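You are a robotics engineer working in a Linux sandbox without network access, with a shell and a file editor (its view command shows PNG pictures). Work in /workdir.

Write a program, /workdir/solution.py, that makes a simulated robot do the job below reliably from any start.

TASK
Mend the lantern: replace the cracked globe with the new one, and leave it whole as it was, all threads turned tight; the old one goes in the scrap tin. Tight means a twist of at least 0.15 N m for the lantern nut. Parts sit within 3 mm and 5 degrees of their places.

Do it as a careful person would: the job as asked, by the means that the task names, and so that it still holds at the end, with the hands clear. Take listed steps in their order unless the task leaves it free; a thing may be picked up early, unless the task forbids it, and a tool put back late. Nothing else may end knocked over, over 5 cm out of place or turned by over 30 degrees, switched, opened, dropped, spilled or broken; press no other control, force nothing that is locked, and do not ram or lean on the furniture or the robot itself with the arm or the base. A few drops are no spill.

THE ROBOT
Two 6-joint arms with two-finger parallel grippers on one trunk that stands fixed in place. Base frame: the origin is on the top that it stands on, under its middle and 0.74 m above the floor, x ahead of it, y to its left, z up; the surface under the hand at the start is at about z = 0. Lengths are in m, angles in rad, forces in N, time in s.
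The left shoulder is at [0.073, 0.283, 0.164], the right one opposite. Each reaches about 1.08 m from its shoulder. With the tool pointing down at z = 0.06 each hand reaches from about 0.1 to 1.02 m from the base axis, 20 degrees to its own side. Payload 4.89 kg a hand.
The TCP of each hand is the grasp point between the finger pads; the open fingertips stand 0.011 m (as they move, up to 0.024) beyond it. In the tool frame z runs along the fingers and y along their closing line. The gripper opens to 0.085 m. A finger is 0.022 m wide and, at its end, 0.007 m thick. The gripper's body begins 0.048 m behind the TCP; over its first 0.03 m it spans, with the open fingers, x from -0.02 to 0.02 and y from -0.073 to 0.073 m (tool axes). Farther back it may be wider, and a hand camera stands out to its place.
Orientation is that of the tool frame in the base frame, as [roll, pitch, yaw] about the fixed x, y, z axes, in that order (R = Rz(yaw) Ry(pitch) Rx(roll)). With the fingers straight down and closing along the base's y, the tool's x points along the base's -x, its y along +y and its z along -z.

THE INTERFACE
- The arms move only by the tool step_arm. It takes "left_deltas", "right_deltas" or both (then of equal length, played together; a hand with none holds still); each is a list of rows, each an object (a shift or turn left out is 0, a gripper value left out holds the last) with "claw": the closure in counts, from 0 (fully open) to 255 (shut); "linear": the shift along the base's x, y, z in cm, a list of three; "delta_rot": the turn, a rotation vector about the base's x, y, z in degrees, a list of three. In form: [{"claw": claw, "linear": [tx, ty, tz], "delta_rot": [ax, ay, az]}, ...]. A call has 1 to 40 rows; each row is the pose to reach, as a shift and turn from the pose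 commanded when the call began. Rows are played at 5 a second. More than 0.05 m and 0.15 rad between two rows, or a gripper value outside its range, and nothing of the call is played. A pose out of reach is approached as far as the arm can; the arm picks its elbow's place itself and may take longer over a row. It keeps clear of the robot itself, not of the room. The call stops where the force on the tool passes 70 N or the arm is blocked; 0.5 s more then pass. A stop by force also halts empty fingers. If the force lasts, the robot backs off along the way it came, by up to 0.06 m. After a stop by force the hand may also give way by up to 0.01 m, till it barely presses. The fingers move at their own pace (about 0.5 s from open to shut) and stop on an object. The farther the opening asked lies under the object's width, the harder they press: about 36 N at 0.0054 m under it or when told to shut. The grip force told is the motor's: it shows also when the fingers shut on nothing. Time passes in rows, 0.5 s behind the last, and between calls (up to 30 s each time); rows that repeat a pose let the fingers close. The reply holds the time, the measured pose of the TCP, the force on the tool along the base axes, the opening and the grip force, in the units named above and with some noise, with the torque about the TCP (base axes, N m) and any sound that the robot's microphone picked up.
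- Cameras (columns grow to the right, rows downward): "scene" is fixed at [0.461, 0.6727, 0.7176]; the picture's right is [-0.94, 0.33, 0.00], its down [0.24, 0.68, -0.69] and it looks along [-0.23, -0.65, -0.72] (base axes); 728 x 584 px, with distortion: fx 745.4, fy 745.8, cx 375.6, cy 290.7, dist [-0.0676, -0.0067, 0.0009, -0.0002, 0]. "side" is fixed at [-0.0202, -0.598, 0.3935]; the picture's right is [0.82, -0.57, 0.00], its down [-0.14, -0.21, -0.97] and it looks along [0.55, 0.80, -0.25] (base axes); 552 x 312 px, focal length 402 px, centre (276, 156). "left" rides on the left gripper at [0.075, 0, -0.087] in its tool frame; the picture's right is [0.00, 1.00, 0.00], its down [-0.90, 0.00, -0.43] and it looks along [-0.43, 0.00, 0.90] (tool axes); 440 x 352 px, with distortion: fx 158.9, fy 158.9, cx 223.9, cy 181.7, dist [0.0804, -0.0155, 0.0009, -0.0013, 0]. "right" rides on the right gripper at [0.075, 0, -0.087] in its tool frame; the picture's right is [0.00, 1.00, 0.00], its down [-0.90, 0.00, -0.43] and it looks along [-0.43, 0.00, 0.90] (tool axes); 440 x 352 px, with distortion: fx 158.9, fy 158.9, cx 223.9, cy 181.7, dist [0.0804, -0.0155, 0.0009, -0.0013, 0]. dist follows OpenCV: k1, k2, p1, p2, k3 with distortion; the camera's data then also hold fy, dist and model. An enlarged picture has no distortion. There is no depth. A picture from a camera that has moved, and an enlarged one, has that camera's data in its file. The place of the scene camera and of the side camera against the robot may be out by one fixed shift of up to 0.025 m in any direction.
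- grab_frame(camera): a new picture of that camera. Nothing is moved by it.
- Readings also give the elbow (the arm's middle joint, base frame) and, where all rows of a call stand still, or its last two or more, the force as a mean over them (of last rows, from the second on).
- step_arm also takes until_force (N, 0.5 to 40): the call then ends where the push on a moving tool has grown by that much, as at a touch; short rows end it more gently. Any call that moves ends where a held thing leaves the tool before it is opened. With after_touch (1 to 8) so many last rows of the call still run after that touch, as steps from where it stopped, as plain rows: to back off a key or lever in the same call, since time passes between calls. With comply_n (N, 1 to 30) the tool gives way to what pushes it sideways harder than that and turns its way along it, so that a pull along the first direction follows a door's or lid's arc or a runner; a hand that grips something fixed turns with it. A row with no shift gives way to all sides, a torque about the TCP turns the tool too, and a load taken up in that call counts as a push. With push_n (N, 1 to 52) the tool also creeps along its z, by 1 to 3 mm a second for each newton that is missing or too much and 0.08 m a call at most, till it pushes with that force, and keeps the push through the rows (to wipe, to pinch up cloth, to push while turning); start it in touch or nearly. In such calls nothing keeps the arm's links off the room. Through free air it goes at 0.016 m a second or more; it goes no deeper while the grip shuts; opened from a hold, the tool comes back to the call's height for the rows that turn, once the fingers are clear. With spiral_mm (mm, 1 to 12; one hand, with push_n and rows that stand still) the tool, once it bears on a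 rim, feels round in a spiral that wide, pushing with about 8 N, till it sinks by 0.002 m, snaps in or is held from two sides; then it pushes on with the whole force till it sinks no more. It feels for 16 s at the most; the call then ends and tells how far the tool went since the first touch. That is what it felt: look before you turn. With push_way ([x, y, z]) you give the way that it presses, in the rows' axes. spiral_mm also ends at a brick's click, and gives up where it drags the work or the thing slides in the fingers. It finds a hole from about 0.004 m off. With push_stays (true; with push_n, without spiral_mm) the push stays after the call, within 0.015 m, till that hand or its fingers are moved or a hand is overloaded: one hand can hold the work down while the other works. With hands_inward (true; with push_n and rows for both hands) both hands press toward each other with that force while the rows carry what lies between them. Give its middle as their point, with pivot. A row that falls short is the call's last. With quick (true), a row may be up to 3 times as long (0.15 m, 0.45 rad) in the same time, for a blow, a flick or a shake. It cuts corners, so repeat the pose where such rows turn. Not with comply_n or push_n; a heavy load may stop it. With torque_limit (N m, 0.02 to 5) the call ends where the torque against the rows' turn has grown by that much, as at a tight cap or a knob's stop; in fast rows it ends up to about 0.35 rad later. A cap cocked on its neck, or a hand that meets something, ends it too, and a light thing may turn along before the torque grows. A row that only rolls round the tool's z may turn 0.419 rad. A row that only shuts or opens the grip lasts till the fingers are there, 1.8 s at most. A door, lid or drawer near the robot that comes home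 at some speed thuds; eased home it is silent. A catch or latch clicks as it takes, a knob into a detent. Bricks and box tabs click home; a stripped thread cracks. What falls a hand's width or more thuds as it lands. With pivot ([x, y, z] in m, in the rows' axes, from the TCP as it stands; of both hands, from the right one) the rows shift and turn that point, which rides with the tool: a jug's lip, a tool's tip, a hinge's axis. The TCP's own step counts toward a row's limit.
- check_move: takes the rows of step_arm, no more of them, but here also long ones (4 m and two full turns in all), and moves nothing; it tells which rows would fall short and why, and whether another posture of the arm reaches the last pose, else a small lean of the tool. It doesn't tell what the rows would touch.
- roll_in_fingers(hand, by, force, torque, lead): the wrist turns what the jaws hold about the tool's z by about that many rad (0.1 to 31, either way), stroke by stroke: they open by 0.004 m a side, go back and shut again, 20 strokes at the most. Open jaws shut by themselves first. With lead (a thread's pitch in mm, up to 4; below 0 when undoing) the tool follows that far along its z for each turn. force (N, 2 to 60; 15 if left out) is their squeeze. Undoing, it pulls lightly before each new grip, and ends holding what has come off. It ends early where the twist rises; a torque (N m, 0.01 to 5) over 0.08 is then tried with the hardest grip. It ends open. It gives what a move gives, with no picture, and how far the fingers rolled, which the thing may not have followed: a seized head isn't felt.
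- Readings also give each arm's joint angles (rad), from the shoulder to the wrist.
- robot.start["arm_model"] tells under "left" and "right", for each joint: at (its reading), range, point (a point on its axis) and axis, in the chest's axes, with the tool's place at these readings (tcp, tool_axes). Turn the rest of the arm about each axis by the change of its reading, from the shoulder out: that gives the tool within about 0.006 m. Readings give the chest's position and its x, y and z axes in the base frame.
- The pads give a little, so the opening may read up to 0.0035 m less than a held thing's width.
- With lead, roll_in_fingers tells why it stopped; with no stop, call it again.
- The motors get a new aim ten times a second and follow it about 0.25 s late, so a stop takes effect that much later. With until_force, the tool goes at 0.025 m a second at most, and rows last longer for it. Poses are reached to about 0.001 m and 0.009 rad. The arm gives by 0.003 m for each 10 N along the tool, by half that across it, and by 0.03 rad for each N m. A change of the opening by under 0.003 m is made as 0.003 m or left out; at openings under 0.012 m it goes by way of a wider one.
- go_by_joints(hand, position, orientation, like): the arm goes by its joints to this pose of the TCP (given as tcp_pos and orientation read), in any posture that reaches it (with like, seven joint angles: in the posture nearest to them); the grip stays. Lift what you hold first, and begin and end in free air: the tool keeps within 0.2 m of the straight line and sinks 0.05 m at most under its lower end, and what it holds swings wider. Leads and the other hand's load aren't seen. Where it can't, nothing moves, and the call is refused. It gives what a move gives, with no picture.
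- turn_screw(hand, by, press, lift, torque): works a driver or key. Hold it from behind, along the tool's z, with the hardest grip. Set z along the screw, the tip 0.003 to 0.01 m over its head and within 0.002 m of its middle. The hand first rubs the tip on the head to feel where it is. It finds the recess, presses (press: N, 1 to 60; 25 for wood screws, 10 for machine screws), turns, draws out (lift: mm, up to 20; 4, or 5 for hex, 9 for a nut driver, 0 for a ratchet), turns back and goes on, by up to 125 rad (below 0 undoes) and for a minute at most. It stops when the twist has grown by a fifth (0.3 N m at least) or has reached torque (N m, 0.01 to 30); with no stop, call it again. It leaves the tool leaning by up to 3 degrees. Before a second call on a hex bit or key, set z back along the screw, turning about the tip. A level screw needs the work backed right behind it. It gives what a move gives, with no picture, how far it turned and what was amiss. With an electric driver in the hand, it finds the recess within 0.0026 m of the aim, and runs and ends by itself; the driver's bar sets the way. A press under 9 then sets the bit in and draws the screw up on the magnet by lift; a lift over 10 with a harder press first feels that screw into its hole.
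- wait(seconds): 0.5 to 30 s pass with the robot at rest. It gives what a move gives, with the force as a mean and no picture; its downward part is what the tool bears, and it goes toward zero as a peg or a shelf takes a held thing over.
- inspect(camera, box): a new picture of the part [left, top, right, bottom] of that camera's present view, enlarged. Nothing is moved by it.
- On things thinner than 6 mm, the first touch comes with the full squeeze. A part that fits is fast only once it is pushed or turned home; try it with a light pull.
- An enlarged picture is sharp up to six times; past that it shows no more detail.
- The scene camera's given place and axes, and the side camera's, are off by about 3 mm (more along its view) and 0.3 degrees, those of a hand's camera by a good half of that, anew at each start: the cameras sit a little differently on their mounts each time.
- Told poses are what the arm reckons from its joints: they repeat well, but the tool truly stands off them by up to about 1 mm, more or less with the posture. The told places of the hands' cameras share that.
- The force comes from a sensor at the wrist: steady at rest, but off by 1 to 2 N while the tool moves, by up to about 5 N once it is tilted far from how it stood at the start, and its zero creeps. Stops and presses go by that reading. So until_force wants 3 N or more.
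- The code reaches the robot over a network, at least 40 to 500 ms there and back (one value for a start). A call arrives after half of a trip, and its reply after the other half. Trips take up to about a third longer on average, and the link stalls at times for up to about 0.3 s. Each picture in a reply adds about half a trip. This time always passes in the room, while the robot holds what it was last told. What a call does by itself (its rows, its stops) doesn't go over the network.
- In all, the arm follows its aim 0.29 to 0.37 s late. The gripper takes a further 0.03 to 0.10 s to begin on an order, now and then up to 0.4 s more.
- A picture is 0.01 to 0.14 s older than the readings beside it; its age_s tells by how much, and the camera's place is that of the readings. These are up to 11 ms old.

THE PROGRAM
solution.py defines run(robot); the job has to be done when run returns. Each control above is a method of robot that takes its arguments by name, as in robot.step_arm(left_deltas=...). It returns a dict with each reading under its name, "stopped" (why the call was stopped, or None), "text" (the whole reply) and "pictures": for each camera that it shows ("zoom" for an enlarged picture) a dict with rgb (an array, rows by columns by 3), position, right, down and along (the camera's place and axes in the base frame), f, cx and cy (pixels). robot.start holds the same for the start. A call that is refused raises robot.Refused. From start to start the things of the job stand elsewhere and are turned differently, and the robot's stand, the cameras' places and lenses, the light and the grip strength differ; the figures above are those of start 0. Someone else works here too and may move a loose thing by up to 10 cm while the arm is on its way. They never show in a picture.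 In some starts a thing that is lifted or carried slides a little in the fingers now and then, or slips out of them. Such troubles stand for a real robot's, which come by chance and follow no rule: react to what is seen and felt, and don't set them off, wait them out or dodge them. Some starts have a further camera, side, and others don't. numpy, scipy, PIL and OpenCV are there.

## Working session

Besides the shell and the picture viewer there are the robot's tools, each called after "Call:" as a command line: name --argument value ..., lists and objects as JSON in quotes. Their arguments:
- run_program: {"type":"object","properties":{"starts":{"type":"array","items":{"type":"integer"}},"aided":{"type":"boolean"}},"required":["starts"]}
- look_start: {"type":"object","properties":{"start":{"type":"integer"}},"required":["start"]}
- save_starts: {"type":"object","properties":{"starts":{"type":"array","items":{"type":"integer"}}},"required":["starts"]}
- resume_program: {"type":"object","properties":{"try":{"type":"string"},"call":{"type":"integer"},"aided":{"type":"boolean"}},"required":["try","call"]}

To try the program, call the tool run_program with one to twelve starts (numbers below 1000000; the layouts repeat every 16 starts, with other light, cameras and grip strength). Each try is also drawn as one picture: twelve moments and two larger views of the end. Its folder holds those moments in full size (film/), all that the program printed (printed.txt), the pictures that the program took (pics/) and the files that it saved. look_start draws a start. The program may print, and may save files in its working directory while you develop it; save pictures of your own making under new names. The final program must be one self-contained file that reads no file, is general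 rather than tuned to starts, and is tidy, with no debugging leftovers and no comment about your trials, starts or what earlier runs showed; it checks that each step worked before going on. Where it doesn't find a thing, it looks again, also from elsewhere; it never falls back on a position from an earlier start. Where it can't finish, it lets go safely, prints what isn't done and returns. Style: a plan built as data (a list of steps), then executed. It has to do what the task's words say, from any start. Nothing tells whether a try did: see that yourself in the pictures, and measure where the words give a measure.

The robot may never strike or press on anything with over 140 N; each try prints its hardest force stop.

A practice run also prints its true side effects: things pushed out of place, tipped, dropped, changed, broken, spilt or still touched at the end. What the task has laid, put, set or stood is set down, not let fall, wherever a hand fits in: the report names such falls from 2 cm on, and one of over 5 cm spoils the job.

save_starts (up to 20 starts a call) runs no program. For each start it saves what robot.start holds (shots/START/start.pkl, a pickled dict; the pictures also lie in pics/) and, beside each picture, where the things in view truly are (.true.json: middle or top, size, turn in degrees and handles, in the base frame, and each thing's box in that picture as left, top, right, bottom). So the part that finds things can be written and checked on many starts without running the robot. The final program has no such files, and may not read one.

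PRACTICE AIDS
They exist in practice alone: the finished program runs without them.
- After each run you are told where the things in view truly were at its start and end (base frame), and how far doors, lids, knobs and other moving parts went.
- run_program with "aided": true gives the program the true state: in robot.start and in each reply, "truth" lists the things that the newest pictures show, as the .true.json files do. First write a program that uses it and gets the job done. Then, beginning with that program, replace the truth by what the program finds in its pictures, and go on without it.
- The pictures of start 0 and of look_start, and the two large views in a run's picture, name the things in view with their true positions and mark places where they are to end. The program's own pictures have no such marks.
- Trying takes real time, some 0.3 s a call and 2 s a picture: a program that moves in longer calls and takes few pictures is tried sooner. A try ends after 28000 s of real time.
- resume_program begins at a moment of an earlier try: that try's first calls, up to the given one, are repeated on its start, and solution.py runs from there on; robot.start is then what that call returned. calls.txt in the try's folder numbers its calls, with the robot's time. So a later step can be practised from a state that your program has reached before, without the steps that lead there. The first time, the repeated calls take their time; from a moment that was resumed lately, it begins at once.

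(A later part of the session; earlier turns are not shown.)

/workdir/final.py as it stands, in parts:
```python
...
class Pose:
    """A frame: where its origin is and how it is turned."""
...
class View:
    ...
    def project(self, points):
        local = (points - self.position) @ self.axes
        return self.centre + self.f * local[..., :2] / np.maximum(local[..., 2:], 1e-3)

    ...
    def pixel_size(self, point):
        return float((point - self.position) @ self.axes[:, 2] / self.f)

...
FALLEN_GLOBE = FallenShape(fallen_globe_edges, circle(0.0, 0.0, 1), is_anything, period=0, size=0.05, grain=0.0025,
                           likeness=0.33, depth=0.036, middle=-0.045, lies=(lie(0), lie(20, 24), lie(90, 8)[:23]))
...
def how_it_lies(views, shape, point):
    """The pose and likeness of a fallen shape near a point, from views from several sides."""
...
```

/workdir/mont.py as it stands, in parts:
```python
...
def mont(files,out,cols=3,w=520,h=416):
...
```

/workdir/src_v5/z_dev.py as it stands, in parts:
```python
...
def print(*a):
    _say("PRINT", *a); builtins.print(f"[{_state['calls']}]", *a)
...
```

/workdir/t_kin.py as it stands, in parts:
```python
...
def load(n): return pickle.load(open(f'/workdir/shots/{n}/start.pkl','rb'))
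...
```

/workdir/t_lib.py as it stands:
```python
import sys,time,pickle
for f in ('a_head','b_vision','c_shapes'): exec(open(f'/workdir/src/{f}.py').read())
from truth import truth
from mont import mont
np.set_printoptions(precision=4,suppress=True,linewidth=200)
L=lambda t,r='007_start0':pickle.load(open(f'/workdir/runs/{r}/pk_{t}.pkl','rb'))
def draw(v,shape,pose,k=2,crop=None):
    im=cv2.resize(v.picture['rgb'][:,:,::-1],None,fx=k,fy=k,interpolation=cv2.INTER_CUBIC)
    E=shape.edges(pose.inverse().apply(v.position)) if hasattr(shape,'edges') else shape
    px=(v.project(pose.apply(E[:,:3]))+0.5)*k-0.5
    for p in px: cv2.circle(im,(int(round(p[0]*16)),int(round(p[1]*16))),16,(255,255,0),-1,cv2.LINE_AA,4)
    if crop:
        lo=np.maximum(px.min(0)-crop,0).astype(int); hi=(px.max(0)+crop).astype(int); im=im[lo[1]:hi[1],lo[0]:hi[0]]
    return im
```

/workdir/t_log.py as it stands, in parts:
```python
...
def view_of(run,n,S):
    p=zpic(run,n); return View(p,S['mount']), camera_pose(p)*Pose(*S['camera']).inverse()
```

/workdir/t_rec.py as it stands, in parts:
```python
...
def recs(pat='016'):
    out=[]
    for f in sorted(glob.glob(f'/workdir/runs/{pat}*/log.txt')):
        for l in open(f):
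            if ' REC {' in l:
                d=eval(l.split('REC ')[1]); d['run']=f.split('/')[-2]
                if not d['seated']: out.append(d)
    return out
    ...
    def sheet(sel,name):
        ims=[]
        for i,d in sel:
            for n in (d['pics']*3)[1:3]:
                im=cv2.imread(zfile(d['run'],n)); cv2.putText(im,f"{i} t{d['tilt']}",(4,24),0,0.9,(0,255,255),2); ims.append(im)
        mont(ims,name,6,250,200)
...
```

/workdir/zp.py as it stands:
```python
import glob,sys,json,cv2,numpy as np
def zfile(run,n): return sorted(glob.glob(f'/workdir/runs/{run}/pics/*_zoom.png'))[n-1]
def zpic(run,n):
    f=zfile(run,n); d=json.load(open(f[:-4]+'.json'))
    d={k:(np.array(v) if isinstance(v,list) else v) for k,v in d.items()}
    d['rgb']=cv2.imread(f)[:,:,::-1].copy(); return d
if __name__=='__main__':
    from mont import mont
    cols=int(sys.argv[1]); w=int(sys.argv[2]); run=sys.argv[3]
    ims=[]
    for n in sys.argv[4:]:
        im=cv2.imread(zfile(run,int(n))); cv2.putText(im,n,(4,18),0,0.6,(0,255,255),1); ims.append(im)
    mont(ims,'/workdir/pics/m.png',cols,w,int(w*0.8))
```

View /workdir/runs/023_start11/film.png

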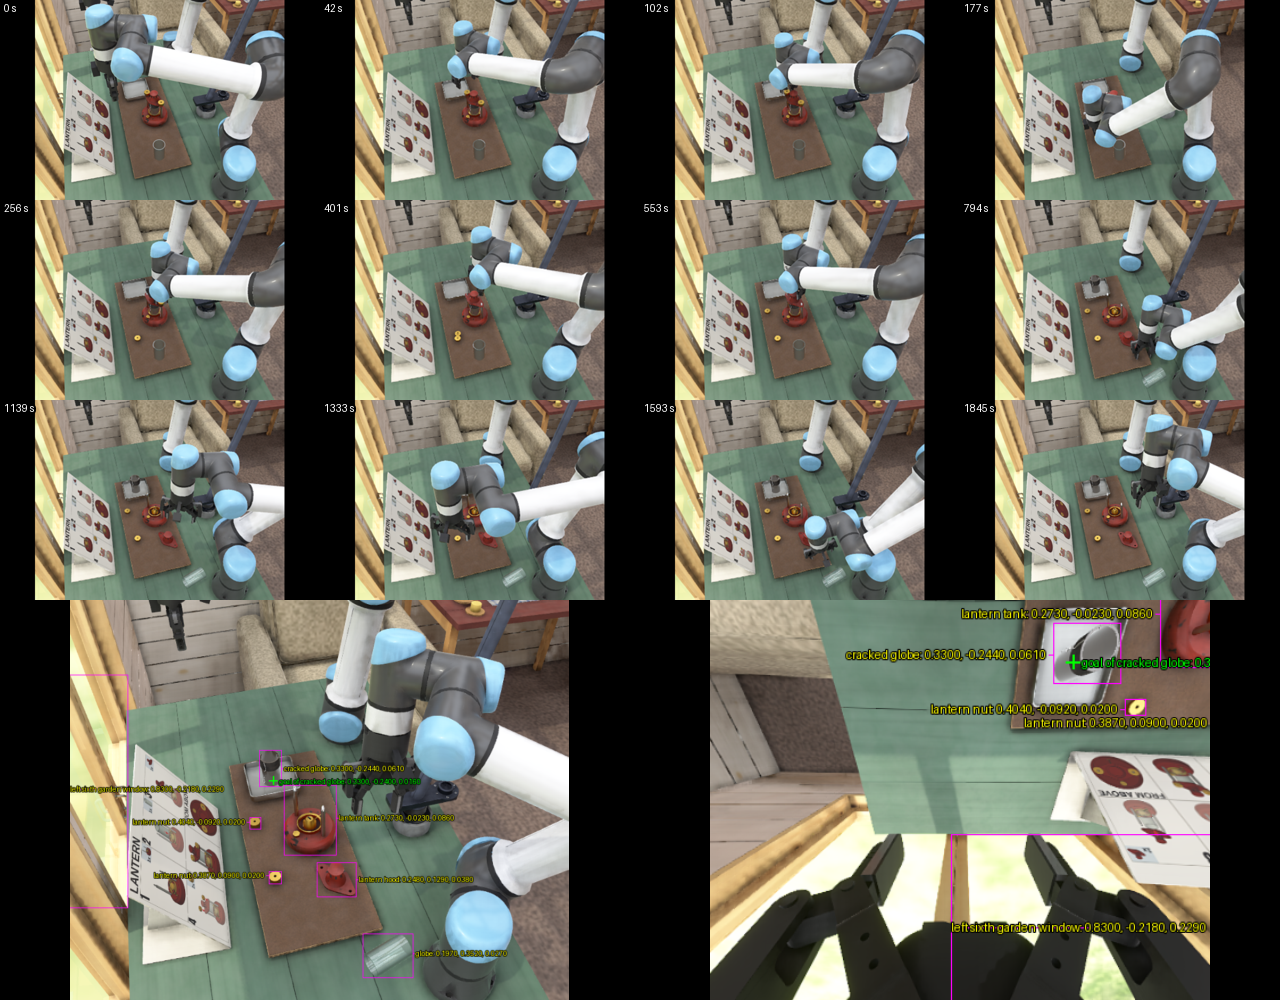

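```bash
cd /workdir; cat t_log.py; grep -n "picture\|suspects\|how_it" runs/023_start11/log.txt | awk -F'[][]' '$2+0>=336 && $2+0<=530' | cut -c1-110 | head -70
```

```text
from t_lib import *
exec(open('/workdir/src/d_hand.py').read())
from zp import zpic
import re,glob
def nums(s): return np.array([float(x) for x in s.replace(',',' ').split()])
def state(run):
    f=sorted(glob.glob(f'/workdir/runs/{run}/state_0[2-9].pkl'))[0]; return pickle.load(open(f,'rb'))
def events(run):
    """yields (line, picture number, latest truths by name)"""
    cur=0; T={}
    for l in open(f'/workdir/runs/{run}/log.txt'):
        m=re.search(r'picture (\d+) ',l)
        if m: cur=int(m[1])
        m=re.search(r'TRUE (.*?) \[(.*?)\] yaw (\S+) tilt (\S+) \[(.*?)\]',l)
        if m: T[m[1]]=(nums(m[2]),float(m[3]),float(m[4]),nums(m[5]))
        yield l,cur,T
def view_of(run,n,S):
    p=zpic(run,n); return View(p,S['mount']), camera_pose(p)*Pose(*S['camera']).inverse()
626:[ 337  723.3]    picture 101 [100, 39, 348, 238]
627:[ 337  723.3]   suspects new globe . -> [[0.228, 0.13, 0.038], [0.23, 0.248, 0.046], [0.234, 0.003, 0.085]
629:[ 339  753.9]    picture 102 [176, 67, 271, 143]
631:[ 341  756.2]    picture 103 [255, 64, 351, 141]
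633:[ 343  759.4]    picture 104 [98, 65, 193, 141]
634:[ 343  759.4]     how_it_lies [0.2285 0.13   0.0382] -> ([0.2426 0.1277 0.0069] y96.5 t16.3) q 0.26 cpu 72
637:[ 345  764.5]    picture 105 [176, 65, 273, 143]
639:[ 347  766.8]    picture 106 [256, 63, 354, 141]
641:[ 349  770.1]    picture 107 [95, 64, 192, 142]
642:[ 349  770.1]     how_it_lies [0.2296 0.2478 0.0456] -> ([0.208  0.2366 0.0123] y-0.1 t91.1) q 0.40 cpu 74
700:[ 401  806.2]    picture 108 [180, 70, 268, 141]
702:[ 403  808.5]    picture 109 [253, 68, 342, 139]
704:[ 405  811.8]    picture 110 [106, 67, 195, 138]
705:[ 405  811.8]     how_it_lies [0.208  0.2366 0.0123] -> ([ 0.2062  0.2368 -0.0015] y-0.2 t90.8) q 0.40 cpu
708:[ 407  817.8]    picture 111 [100, 39, 348, 238]
709:[ 407  817.8]   suspects new globe . -> [[0.221, 0.116, 0.042], [0.202, 0.231, 0.063], [0.124, 0.093, 0.06
711:[ 409  850.3]    picture 112 [176, 65, 272, 142]
713:[ 411  852.6]    picture 113 [256, 64, 352, 141]
715:[ 413  855.9]    picture 114 [96, 65, 192, 142]
716:[ 413  855.9]     how_it_lies [0.221  0.1164 0.0416] -> ([0.243  0.1283 0.0032] y96.9 t15.2) q 0.26 cpu 11
719:[ 415  861.2]    picture 115 [172, 62, 275, 144]
721:[ 417  863.5]    picture 116 [258, 62, 360, 144]
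723:[ 419  866.7]    picture 117 [88, 61, 190, 143]
724:[ 419  866.7]     how_it_lies [0.202  0.2308 0.0632] -> ([0.2238 0.2362 0.0387] y179.8 t88.9) q 0.28 cpu 1
727:[ 421  872.2]    picture 118 [172, 64, 275, 146]
729:[ 423  874.6]    picture 119 [258, 62, 361, 145]
731:[ 425  877.9]    picture 120 [86, 62, 190, 144]
732:[ 425  877.9]     how_it_lies [0.1237 0.0932 0.0675] -> ([0.1297 0.0895 0.0481] y89.9 t81.9) q 0.20 cpu 11
735:[ 427  882.9]    picture 121 [172, 63, 275, 145]
737:[ 429  885.2]    picture 122 [258, 61, 361, 144]
739:[ 431  888.5]    picture 123 [86, 62, 189, 144]
740:[ 431  888.5]     how_it_lies [0.1235 0.0433 0.0665] -> ([0.1232 0.021  0.0314] y89.8 t87.2) q 0.23 cpu 11
743:[ 433  893.0]    picture 124 [173, 64, 274, 145]
745:[ 435  895.3]    picture 125 [258, 62, 359, 143]
747:[ 437  898.6]    picture 126 [89, 63, 190, 144]
748:[ 437  898.6]     how_it_lies [0.1255 0.1765 0.0602] -> ([0.1249 0.176  0.0538] y-0.0 t90.2) q 0.09 cpu 12
751:[ 439  904.4]    picture 127 [175, 65, 272, 143]
753:[ 441  906.6]    picture 128 [256, 64, 353, 142]
755:[ 443  909.9]    picture 129 [94, 64, 191, 142]
756:[ 443  909.9]     how_it_lies [ 0.4387 -0.0089  0.0454] -> ([ 0.4137 -0.0033  0.019 ] y-0.2 t90.0) q 0.16 
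759:[ 445  916.7]    picture 130 [175, 65, 273, 143]
761:[ 447  918.9]    picture 131 [257, 64, 354, 142]
763:[ 449  922.2]    picture 132 [95, 64, 192, 142]
764:[ 449  922.2]     how_it_lies [0.3468 0.3224 0.0463] -> ([0.3626 0.3098 0.0197] y-116.5 t24.9) q 0.15 cpu 
767:[ 451  927.7]    picture 133 [177, 66, 271, 142]
769:[ 453  930.0]    picture 134 [254, 64, 348, 140]
771:[ 455  933.3]    picture 135 [99, 66, 193, 141]
772:[ 455  933.3]     how_it_lies [0.2224 0.0695 0.0325] -> ([0.2152 0.0748 0.0236] y32.3 t85.6) q 0.19 cpu 12
775:[ 457  938.4]    picture 136 [100, 40, 348, 238]
776:[ 457  938.4]   suspects new globe . -> [[0.278, -0.015, 0.085], [0.439, 0.377, 0.053], [0.244, 0.139, 0.0
778:[ 459  967.4]    picture 137 [169, 61, 278, 148]
780:[ 461  969.6]    picture 138 [260, 59, 369, 147]
782:[ 463  972.9]    picture 139 [78, 59, 187, 146]
783:[ 463  972.9]     how_it_lies [ 0.2776 -0.0147  0.0853] -> ([ 0.2743 -0.0227  0.0821] y3.2 t1.3) q 0.26 cp
786:[ 465  979.7]    picture 140 [173, 65, 273, 144]
788:[ 467  982.0]    picture 141 [255, 63, 355, 142]
790:[ 469  985.2]    picture 142 [92, 63, 191, 142]
791:[ 469  985.2]     how_it_lies [0.4394 0.3768 0.0527] -> ([0.4519 0.3963 0.0202] y89.9 t94.9) q 0.20 cpu 15
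794:[ 471  991.1]    picture 143 [177, 66, 270, 141]
796:[ 473  993.4]    picture 144 [254, 66, 347, 140]
798:[ 475  996.7]    picture 145 [101, 66, 194, 140]
799:[ 475  996.7]     how_it_lies [0.2435 0.1394 0.0284] -> ([0.2549 0.1281 0.0103] y-0.3 t3.0) q 0.27 cpu 159
802:[ 477 1001.8]    picture 146 [176, 65, 273, 143]
804:[ 479 1004.1]    picture 147 [256, 64, 352, 142]
806:[ 481 1007.4]    picture 148 [95, 64, 192, 141]
807:[ 481 1007.4]     how_it_lies [0.1972 0.2962 0.044 ] -> ([0.205  0.3066 0.0387] y-0.7 t3.3) q 0.16 cpu 162
810:[ 483 1012.4]    picture 149 [181, 70, 267, 139]
812:[ 485 1014.7]    picture 150 [252, 69, 337, 138]
814:[ 487 1018.0]    picture 151 [110, 69, 195, 138]
815:[ 487 1018.0]     how_it_lies [ 0.2422  0.1282 -0.0031] -> ([ 0.2436  0.1173 -0.0088] y166.2 t20.3) q 0.21
```

```bash
cd /workdir; python3 zp.py 3 560 023_start11 101 105 107 136 146 147; grep -n "suspects" -B1 runs/023_start11/log.txt | grep picture; cat t_fall.py | head -60
```

```text
351-[ 171  417.9]    picture 56 [100, 39, 348, 238]
626-[ 337  723.3]    picture 101 [100, 39, 348, 238]
708-[ 407  817.8]    picture 111 [100, 39, 348, 238]
775-[ 457  938.4]    picture 136 [100, 40, 348, 238]
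842-[ 507 1056.3]    picture 161 [100, 40, 348, 238]
976-[ 609 1288.2]    picture 186 [99, 39, 347, 238]
1044-[ 660 1399.8]    picture 211 [100, 39, 348, 237]
1111-[ 710 1522.3]    picture 236 [99, 39, 347, 238]
1158-[ 745 1615.2]    picture 249 [100, 39, 348, 237]
1201-[ 780 1697.2]    picture 256 [100, 39, 348, 238]
1242-[ 813 1774.9]    picture 263 [100, 39, 348, 238]
from t_log import *
from t_rec import recs
exec(open('/workdir/src/e_job.py').read())
R=recs(); sel=[int(a) for a in sys.argv[2:]] or range(len(R)); mode=sys.argv[1]
ims=[]
class H:
    def __init__(s,*a): pass
Hand=H
for i in sel:
    d=R[i]; S=pickle.load(open(f'runs/{d["run"]}/state_02.pkl','rb'))
    V=[view_of(d['run'],n,S)[0] for n in d['pics']]
    job=Job(None); job.board=B=Board.__new__(Board); B.pose=upright(*S['board'][:2]); B.half=S['board'][2]
    job.note(job.lantern,upright([*d['lantern'][:2],0],d['lantern'][2]))
    part=job.parts[d['part']]; c=np.array(d['centre']); part.pose=upright(V[0].position+[0.075,0,0]); t0=time.time()
    T={}
    for l,cur,T in events(d['run']):
        if 'REC {' in l and str(d['pics']) in l: break
    if part.shape is GLOBE:
        o='new globe' if d['part']=='cracked globe' else 'cracked globe'; k='globe' if o=='new globe' else o
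        job.parts[o].pose=upright(T[k][0]+[0,0,0.045])
    if d['part']=='second nut':
        job.parts['first nut'].pose=upright([9,9,0])
        for e in R:
            if e['run']==d['run'] and e['part']=='first nut' and e is not d: job.parts['first nut'].pose=upright(np.array(e['centre'])+[0,0,0.005])
    if i==24: job.parts['second nut'].pose=upright([9,9,0])
    if mode=='wide':
        P=job.suspects(part,V[0])
        im=V[0].picture['rgb'][:,:,::-1].copy(); cv2.circle(im,tuple(V[0].project(c).astype(int)),16,(0,255,0),1); cv2.putText(im,str(i),(4,18),0,0.6,(0,255,255),2)
        for k,p in enumerate(P): cv2.putText(im,str(k),tuple(V[0].project(p).astype(int)+[-5,5]),0,0.5,(255,0,255),2)
        ims.append(im)
        print(i,d['part'],d['tilt'],[f"{flat_distance(p,c)*1000:.0f}/{(p-c)[2]*1000:.0f}" for p in P],'%.1fs'%(time.time()-t0))
    else:
        p,q=how_it_lies(V[1:],part.grip.fallen,c+[0.003,0.003,0.01]); cz={'nut':-0.0025,'ood':-0.0035,'obe':0.0}[d['part'][-3:]]
        print(i,d['part'],d['tilt'],np.round((p.apply([0,0,cz])-c)*1000,1),'t%.0f q%.2f'%(p.tilt,q),'%.1fs'%(time.time()-t0))
if ims: mont(ims,'pics/m.png',4,440,352)
```

View /workdir/pics/m.png

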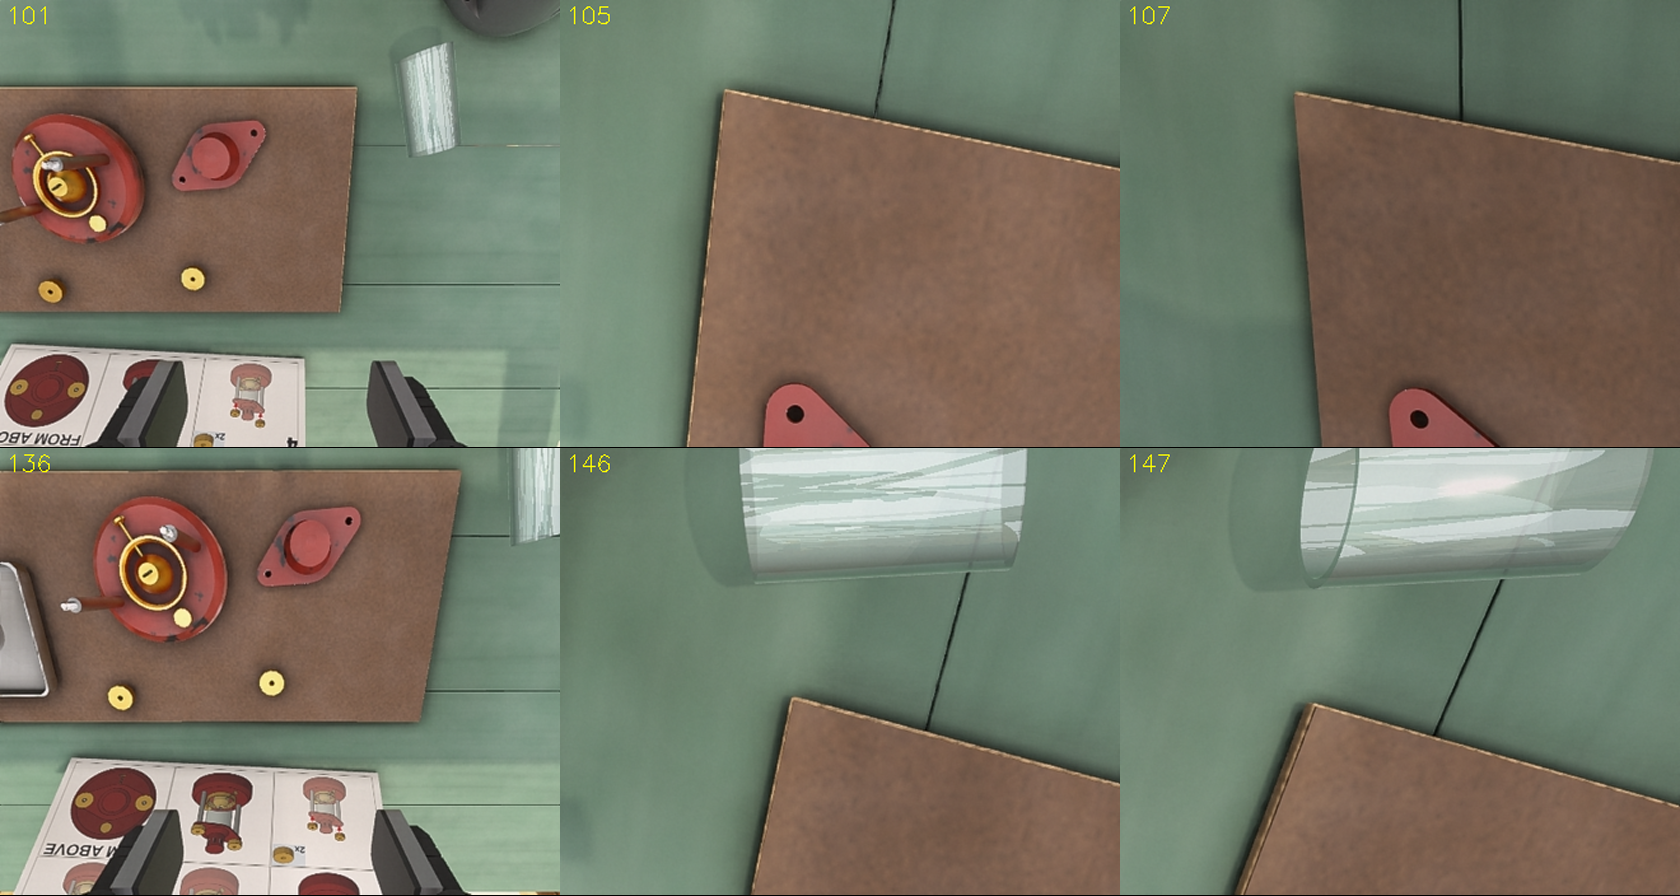

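```bash
cd /workdir; cat t_rec.py; python3 - <<'E'
from t_log import *
from t_rec import recs
R=recs()
ims=[]
for i,d in enumerate(R):
    if 'globe' in d['part']:
        print(i,d)
        S=pickle.load(open(f'runs/{d["run"]}/state_02.pkl','rb'))
        V=[view_of(d['run'],n,S)[0] for n in d['pics']]
        v=V[0]; c=v.project(np.array(d['centre'])).astype(int)
        im=cv2.copyMakeBorder(v.picture['rgb'][:,:,::-1],150,150,150,150,0)[c[1]:c[1]+300,c[0]:c[0]+300].copy()
        cv2.putText(im,f"{i} t{d['tilt']}",(4,18),0,0.6,(0,255,255),2); ims.append(im)
        ims.append(V[1].picture['rgb'][:,:,::-1].copy())
mont(ims,'pics/m.png',6,300,260)
E
```

```text
import glob,re
def recs(pat='016'):
    out=[]
    for f in sorted(glob.glob(f'/workdir/runs/{pat}*/log.txt')):
        for l in open(f):
            if ' REC {' in l:
                d=eval(l.split('REC ')[1]); d['run']=f.split('/')[-2]
                if not d['seated']: out.append(d)
    return out
if __name__=='__main__':
    from zp import *; from mont import mont
    R=recs()
    for i,d in enumerate(R): print(i,d['run'],d['part'],d['centre'],d['tilt'],d['z'],d['pics'])
    def sheet(sel,name):
        ims=[]
        for i,d in sel:
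            for n in (d['pics']*3)[1:3]:
                im=cv2.imread(zfile(d['run'],n)); cv2.putText(im,f"{i} t{d['tilt']}",(4,24),0,0.9,(0,255,255),2); ims.append(im)
        mont(ims,name,6,250,200)
    sheet([(i,d) for i,d in enumerate(R) if 'nut' in d['part']],'pics/m.png')
    sheet([(i,d) for i,d in enumerate(R) if 'nut' not in d['part']],'pics/m2.png')
9 {'part': 'cracked globe', 'centre': [0.478, 0.069, 0.045], 'yaw': -44.0, 'tilt': 180, 'z': [0.0, 0.09], 'pics': [68, 69, 70, 71], 'seated': False, 'lantern': [0.3409166299288441, 0.0489747425652605, -118.6107311685202], 'run': '016_start2'}
10 {'part': 'new globe', 'centre': [0.415, 0.115, 0.039], 'yaw': 23.0, 'tilt': 90, 'z': [0.011, 0.067], 'pics': [75, 76, 77, 78], 'seated': False, 'lantern': [0.3409166299288441, 0.0489747425652605, -118.6107311685202], 'run': '016_start2'}
14 {'part': 'new globe', 'centre': [0.256, 0.355, 0.039], 'yaw': 145.0, 'tilt': 90, 'z': [0.004, 0.074], 'pics': [70, 71, 72, 73], 'seated': False, 'lantern': [0.35311115652602837, 0.2336120721637919, -123.09719764780597], 'run': '016_start5'}
18 {'part': 'new globe', 'centre': [0.384, 0.162, 0.057], 'yaw': 86.0, 'tilt': 0, 'z': [0.012, 0.102], 'pics': [94, 95, 96, 97], 'seated': False, 'lantern': [0.2673418027154406, 0.024103768804961585, -77.32284845779033], 'run': '016_start6'}
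22 {'part': 'cracked globe', 'centre': [0.442, 0.044, 0.046], 'yaw': -100.0, 'tilt': 100, 'z': [0.004, 0.087], 'pics': [67, 68, 69, 70], 'seated': False, 'lantern': [0.2862231880185466, 0.12070172962969707, -106.3249657859536], 'run': '016_start7'}
23 {'part': 'new globe', 'centre': [0.367, 0.207, 0.063], 'yaw': 87.0, 'tilt': 19, 'z': [0.01, 0.117], 'pics': [74, 75, 76, 77], 'seated': False, 'lantern': [0.2862231880185466, 0.12070172962969707, -106.3249657859536], 'run': '016_start7'}
```

View /workdir/pics/m.png

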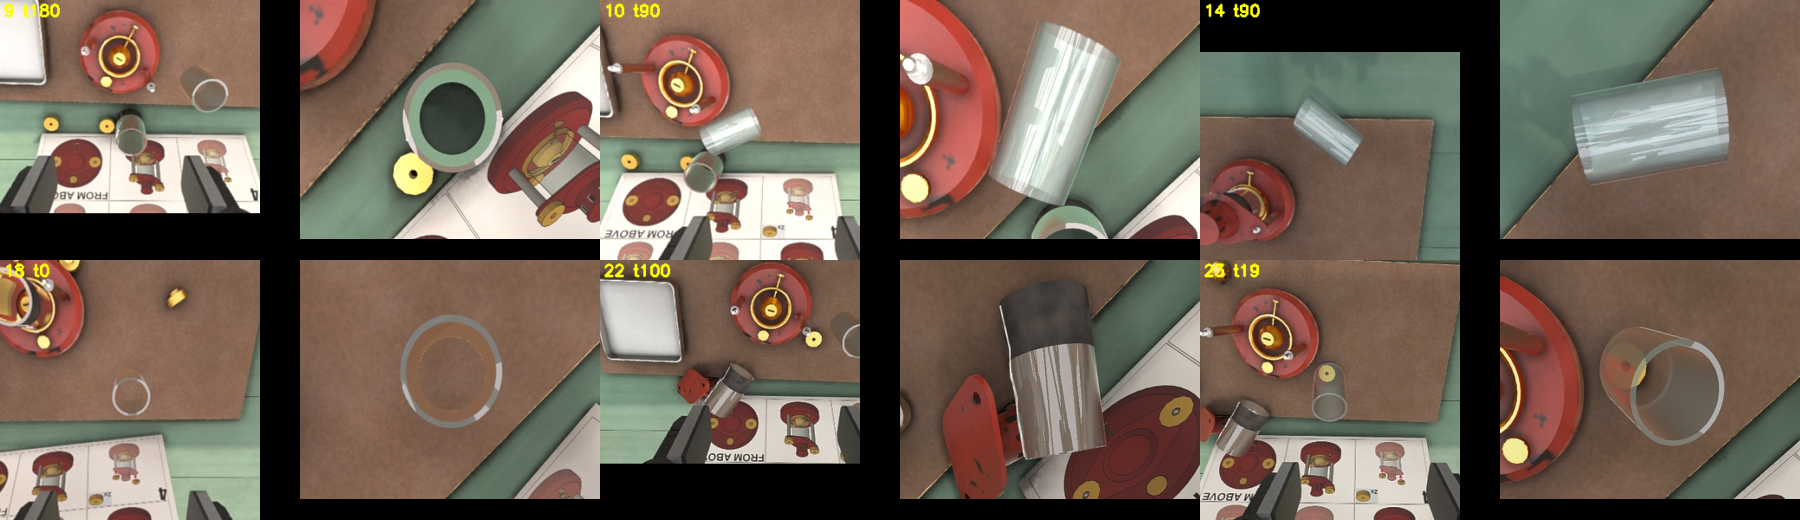

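```bash
cd /workdir; cat mk_resume.py src/x_resume.py; cat t_lib.py | head -20; python3 t_fall.py close 2>&1 | tail -30
```

```text
"""usage: mk_resume.py RUN STATE_NO [test.py] -> builds solution.py that goes on from that plan step"""
import sys,base64,pickle,os
run,no=sys.argv[1],int(sys.argv[2])
raw=open(f'runs/{run}/state_{no:02d}.pkl','rb').read()
print('calls',pickle.loads(raw)['calls'])
code=f'''
import base64
_S = pickle.loads(base64.b64decode({base64.b64encode(raw)!r}))
def _load(robot):
    r = _Robot(robot)
    start = dict(robot.wait(seconds=0.5)); start["pictures"] = {{c: robot.grab_frame(camera=c)["pictures"][c] for c in ("left", "right")}}
    r.start = start
    job = Job(r); job.hand.mount_error = _S["mount"]
    if "camera" in _S: job.hand.camera = Pose(*_S["camera"]); job.hand.reading_error = _S["reading_error"]
    job.hand.pose = job.hand.aim = job.hand.measured_pose()
    job.board = Board.__new__(Board); job.board.pose = upright(*_S["board"][:2]); job.board.half = _S["board"][2]
    for t in (job.lantern, job.tin, *job.parts.values()):
        place, pose, seat = _S["things"][t.name]; t.place = place; t.pose = pose and Pose(*pose)
        if seat is not None: t.seat = upright(seat)
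    if _S["held"]: job.held = job.parts[_S["held"][0]]; job.in_hand = Pose(*_S["held"][1:])
    return job
def _go(job):
    for step in PLAN[{no}:]:
        if not job.carry_out(step): print("FAILED", step.what); return
    print("DONE")
'''
if len(sys.argv)>3: code+=open(sys.argv[3]).read()
code+='''
def run(robot):
    try: _go(_load(robot))
    except Exception: _say(traceback.format_exc()); raise
'''
open('src/x_resume.py','w').write(code); os.system('./build.sh src/x_resume.py')

import base64
_S = pickle.loads(base64.b64decode(b'gASVewcAAAAAAAB9lCiMBWNhbGxzlEtLjAVtb3VudJSMFm51bXB5Ll9jb3JlLm11bHRpYXJyYXmUjAxfcmVjb25zdHJ1Y3SUk5SMBW51bXB5lIwHbmRhcnJheZSTlEsAhZRDAWKUh5RSlChLAUsGhZRoBowFZHR5cGWUk5SMAmY4lImIh5RSlChLA4wBPJROTk5K/////0r/////SwB0lGKJQzCDMP5Cg81iPzkTqr7JwBq/mLDZGnIyKT+L3U1b+yBCP/Jzp3fR3yu/lgL61+SYNL+UdJRijAZjYW1lcmGUaAVoCEsAhZRoCoeUUpQoSwFLA4WUaBKJQxg4Ln91bjazvxpgLFPJ4iU/0K2RWIZktj+UdJRijCFzY2lweS5zcGF0aWFsLnRyYW5zZm9ybS5fcm90YXRpb26UjAhSb3RhdGlvbpSTlCmBlGgFaAhLAIWUaAqHlFKUKEsBSwFLBIaUaBKJQyBCSDn7XxLmP1NI2EtBEeY/Sd3UJ4vpwz9mW7sZuAjEP5R0lGKIhpRihpSMDXJlYWRpbmdfZXJyb3KUaAVoCEsAhZRoCoeUUpQoSwFLA4WUaBKJQxiLRIWu8cQ1v8fNwmh8dUK/nV+t4lx1Aj+UdJRijAVib2FyZJRoBWgISwCFlGgKh5RSlChLAUsDhZRoEolDGAAAACAyPdc/AAAAAAD3JT/6fmq8dJOIP5R0lGJHP92Nu3////9oBWgISwCFlGgKh5RSlChLAUsChZRoEolDEAAAAOBZlsA/AAAAgE3H0z+UdJRih5SMBnRoaW5nc5R9lCiMB2xhbnRlcm6UjAxvbiB0aGUgYm9hcmSUaAVoCEsAhZRoCoeUUpQoSwFLA4WUaBKJQxika0SWXK7YP7JQjJA/aao/hmhxf86EBr2UdJRiaCApgZRoBWgISwCFlGgKh5RSlChLAUsBSwSGlGgSiUMgAAAAAAAAAAAAAAAAAAAAALJxVS/BL+q/w2iXAVlk4j+UdJRiiIaUYoaUToeUjAlzY3JhcCB0aW6UaEJoBWgISwCFlGgKh5RSlChLAUsDhZRoEolDGK566/JFk9g/JVRUP6O2yr8Obuf7qfGiP5R0lGJoICmBlGgFaAhLAIWUaAqHlFKUKEsBSwFLBIaUaBKJQyCIqZ1Vi6ORvGwJ+hoH93C8w1OwZYQRaT98Q0ou9v/vP5R0lGKIhpRihpROh5SMCWZpcnN0IG51dJSMDm9uIHRoZSBsYW50ZXJulGgFaAhLAIWUaAqHlFKUKEsBSwOFlGgSiUMYcnDmOIGj1z/4XTM3k1h6PzHk0K2Cp8U/lHSUYmggKYGUaAVoCEsAhZRoCoeUUpQoSwFLAUsEhpRoEolDIAAAAAAAAAAAAAAAAAAAAACycVUvwS/qv8NolwFZZOI/lHSUYoiGlGKGlGgFaAhLAIWUaAqHlFKUKEsBSwOFlGgSiUMY+n5qvHSTqD8AAAAAAAAAAJnl0K2Cp8U/lHSUYoeUjApzZWNvbmQgbnV0lGhlaAVoCEsAhZRoCoeUUpQoSwFLA4WUaBKJQxjWZqLzN7nZP9IaGV22w7g/D72fGi/dxD+UdJRiaCApgZRoBWgISwCFlGgKh5RSlChLAUsBSwSGlGgSiUMgAAAAAAAAAAAAAAAAAAAAALJxVS/BL+q/w2iXAVlk4j+UdJRiiIaUYoaUaAVoCEsAhZRoCoeUUpQoSwFLA4WUaBKJQxj6fmq8dJOovwAAAAAAAAAAd76fGi/dxD+UdJRih5SMBGhvb2SUaGVoBWgISwCFlGgKh5RSlChLAUsDhZRoEolDGKRrRJZcrtg/slCMkD9pqj8C3XGKjuTCP5R0lGJoICmBlGgFaAhLAI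WUaAqHlFKUKEsBSwFLBIaUaBKJQyAAAAAAAAAAAAAAAAAAAAAAsnFVL8Ev6r/DaJcBWWTiP5R0lGKIhpRihpRoBWgISwCFlGgKh5RSlChLAUsDhZRoEolDGAAAAAAAAAAAAAAAAAAAAABq3nGKjuTCP5R0lGKHlIwNY3JhY2tlZCBnbG9iZZRoZWgFaAhLAIWUaAqHlFKUKEsBSwOFlGgSiUMYpGtEllyu2D+yUIyQP2mqPysXBFYOLcI/lHSUYmggKYGUaAVoCEsAhZRoCoeUUpQoSwFLAUsEhpRoEolDIAAAAAAAAAAAAAAAAAAAAACycVUvwS/qv8NolwFZZOI/lHSUYoiGlGKGlGgFaAhLAIWUaAqHlFKUKEsBSwOFlGgSiUMYAAAAAAAAAAAAAAAAAAAAAJMYBFYOLcI/lHSUYoeUjAluZXcgZ2xvYmWUaEJoBWgISwCFlGgKh5RSlChLAUsDhZRoEolDGDFCzEjgMN0/TZiKEIaoyT/2JjEIrBy6P5R0lGJoICmBlGgFaAhLAIWUaAqHlFKUKEsBSwFLBIaUaBKJQyD0w4QHM04TvE/ZciS7MVq8WubHyR8xw7sAAAAAAADwP5R0lGKIhpRihpRoBWgISwCFlGgKh5RSlChLAUsDhZRoEolDGAAAAAAAAAAAAAAAAAAAAACTGARWDi3CP5R0lGKHlHWMBGhlbGSUTnUu'))
def _load(robot):
    r = _Robot(robot)
    start = dict(robot.wait(seconds=0.5)); start["pictures"] = {c: robot.grab_frame(camera=c)["pictures"][c] for c in ("left", "right")}
    r.start = start
    job = Job(r); job.hand.mount_error = _S["mount"]
    if "camera" in _S: job.hand.camera = Pose(*_S["camera"]); job.hand.reading_error = _S["reading_error"]
    job.hand.pose = job.hand.aim = job.hand.measured_pose()
    job.board = Board.__new__(Board); job.board.pose = upright(*_S["board"][:2]); job.board.half = _S["board"][2]
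    for t in (job.lantern, job.tin, *job.parts.values()):
        place, pose, seat = _S["things"][t.name]; t.place = place; t.pose = pose and Pose(*pose)
        if seat is not None: t.seat = upright(seat)
    if _S["held"]: job.held = job.parts[_S["held"][0]]; job.in_hand = Pose(*_S["held"][1:])
    return job
def _go(job):
    for step in PLAN[99:]:
        if not job.carry_out(step): print("FAILED", step.what); return
    print("DONE")
def _go(job):
    nut = job.parts["first nut"]; hand = job.hand
    nut.place = ON_LANTERN; job.held = None; nut.seat = nut.seat.at(NUT_LOOSE)
    job.note(job.lantern, upright([0.385, 0.051, 0], -110))
    job.measure_lantern(nut); job.reach_for(nut); job.take_stance(nut, 0)
    z = hand.aim.position[2]
    def turn(by, n):
        for _ in range(n): hand.move(upright(hand.aim.position, hand.aim.yaw + by))
    def pull():
        _say("PULL"); s = hand.feel(hand.aim.raised(0.004), pace=0.001); hand.move(hand.aim.at(z)); _say("PULLED", s)
    hand.grip(0.022); pull()
    _say("CCW"); turn(5, 4); pull()
    _say("CW"); turn(-15, 5); pull()
    _say("CCW"); turn(15, 7); pull()
    hand.grip(0.038)
    out = hand.robot.roll_in_fingers(hand="left", by=-3.0, lead=-1); _say(out["text"])

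def run(robot):
    try: _go(_load(robot))
    except Exception: _say(traceback.format_exc()); raise
import sys,time,pickle
for f in ('a_head','b_vision','c_shapes'): exec(open(f'/workdir/src/{f}.py').read())
from truth import truth
from mont import mont
np.set_printoptions(precision=4,suppress=True,linewidth=200)
L=lambda t,r='007_start0':pickle.load(open(f'/workdir/runs/{r}/pk_{t}.pkl','rb'))
def draw(v,shape,pose,k=2,crop=None):
    im=cv2.resize(v.picture['rgb'][:,:,::-1],None,fx=k,fy=k,interpolation=cv2.INTER_CUBIC)
    E=shape.edges(pose.inverse().apply(v.position)) if hasattr(shape,'edges') else shape
    px=(v.project(pose.apply(E[:,:3]))+0.5)*k-0.5
    for p in px: cv2.circle(im,(int(round(p[0]*16)),int(round(p[1]*16))),16,(255,255,0),-1,cv2.LINE_AA,4)
    if crop:
        lo=np.maximum(px.min(0)-crop,0).astype(int); hi=(px.max(0)+crop).astype(int); im=im[lo[1]:hi[1],lo[0]:hi[0]]
    return im
0 first nut 0 [-1.1  0.   0.5] t6 q0.72 3.4s
1 second nut 90 [-1.4  0.8  0.5] t91 q0.59 2.7s
2 hood 21 [-1.4  0.4  0.3] t22 q0.53 12.8s
3 first nut 0 [ 0.9 -0.2 -1.1] t2 q0.72 2.8s
4 second nut 90 [ 0.8 -0.1 -0.5] t90 q0.66 3.0s
5 first nut 90 [ 0.1  0.7 -1. ] t91 q0.59 2.6s
6 first nut 0 [ 0.   0.5 -0.5] t3 q0.73 2.7s
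7 second nut 0 [-0.1  0.4 -1.5] t5 q0.73 2.9s
8 hood 109 [0.1 1.5 0.7] t116 q0.40 14.3s
9 cracked globe 180 [1.  1.1 0.5] t0 q0.62 2.4s
10 new globe 90 [-5.6 -0.5  3.7] t89 q0.34 2.3s
11 first nut 90 [-0.8 -0.5  0.5] t90 q0.67 2.6s
12 second nut 180 [-0.1 -0.3  0.6] t180 q0.63 2.6s
13 hood 0 [-0.3 -0.8 -0.7] t0 q0.47 10.8s
14 new globe 90 [-3.4  1.5 -0.6] t90 q0.31 2.3s
15 first nut 90 [-0.7  0.3  1.3] t90 q0.52 3.1s
16 second nut 180 [ 0.4  0.2 -0.7] t179 q0.59 2.5s
17 hood 25 [-2.1  6.8  2.7] t22 q0.32 12.9s
18 new globe 0 [-1.1  0.5  1.1] t1 q0.66 2.6s
19 first nut 90 [-0.7  0.8  0.6] t91 q0.50 2.7s
20 second nut 0 [ 0.7 -0.9 -0.6] t2 q0.77 2.8s
21 hood 158 [ -9.2 -15.5  43. ] t19 q0.39 12.4s
22 cracked globe 100 [ 0.7 -1.4 -0.5] t80 q0.61 2.7s
23 new globe 19 [ 0.6 -1.4  0.3] t19 q0.72 2.2s
24 first nut 0 [ 0.8 -0.1 -0.1] t1 q0.74 2.9s
25 first nut 90 [-1.4  0.3 -0.8] t90 q0.61 3.3s
```

```bash
cd /workdir; python3 - <<'E'
from t_log import *
from t_rec import recs
R=recs(); ims=[]
for i in (10,14):
    d=R[i]; S=pickle.load(open(f'runs/{d["run"]}/state_02.pkl','rb'))
    V=[view_of(d['run'],n,S)[0] for n in d['pics']][1:]
    p,q=how_it_lies(V,FALLEN_GLOBE,np.array(d['centre'])+[0.003,0.003,0.01])
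    print(p.position,d['centre'],q,V[0].pixel_size(p.position))
    for v in V: ims.append(draw(v,FALLEN_GLOBE,Pose(np.array(d['centre']),p.rotation),2,30))
mont(ims,'pics/m.png',3,600,520)
E
```

```text
[0.4094 0.1145 0.0427] [0.415, 0.115, 0.039] 0.3410126343919339 0.00042492671470043686
[0.2526 0.3565 0.0384] [0.256, 0.355, 0.039] 0.3143692648077616 0.00042912468021327136
```

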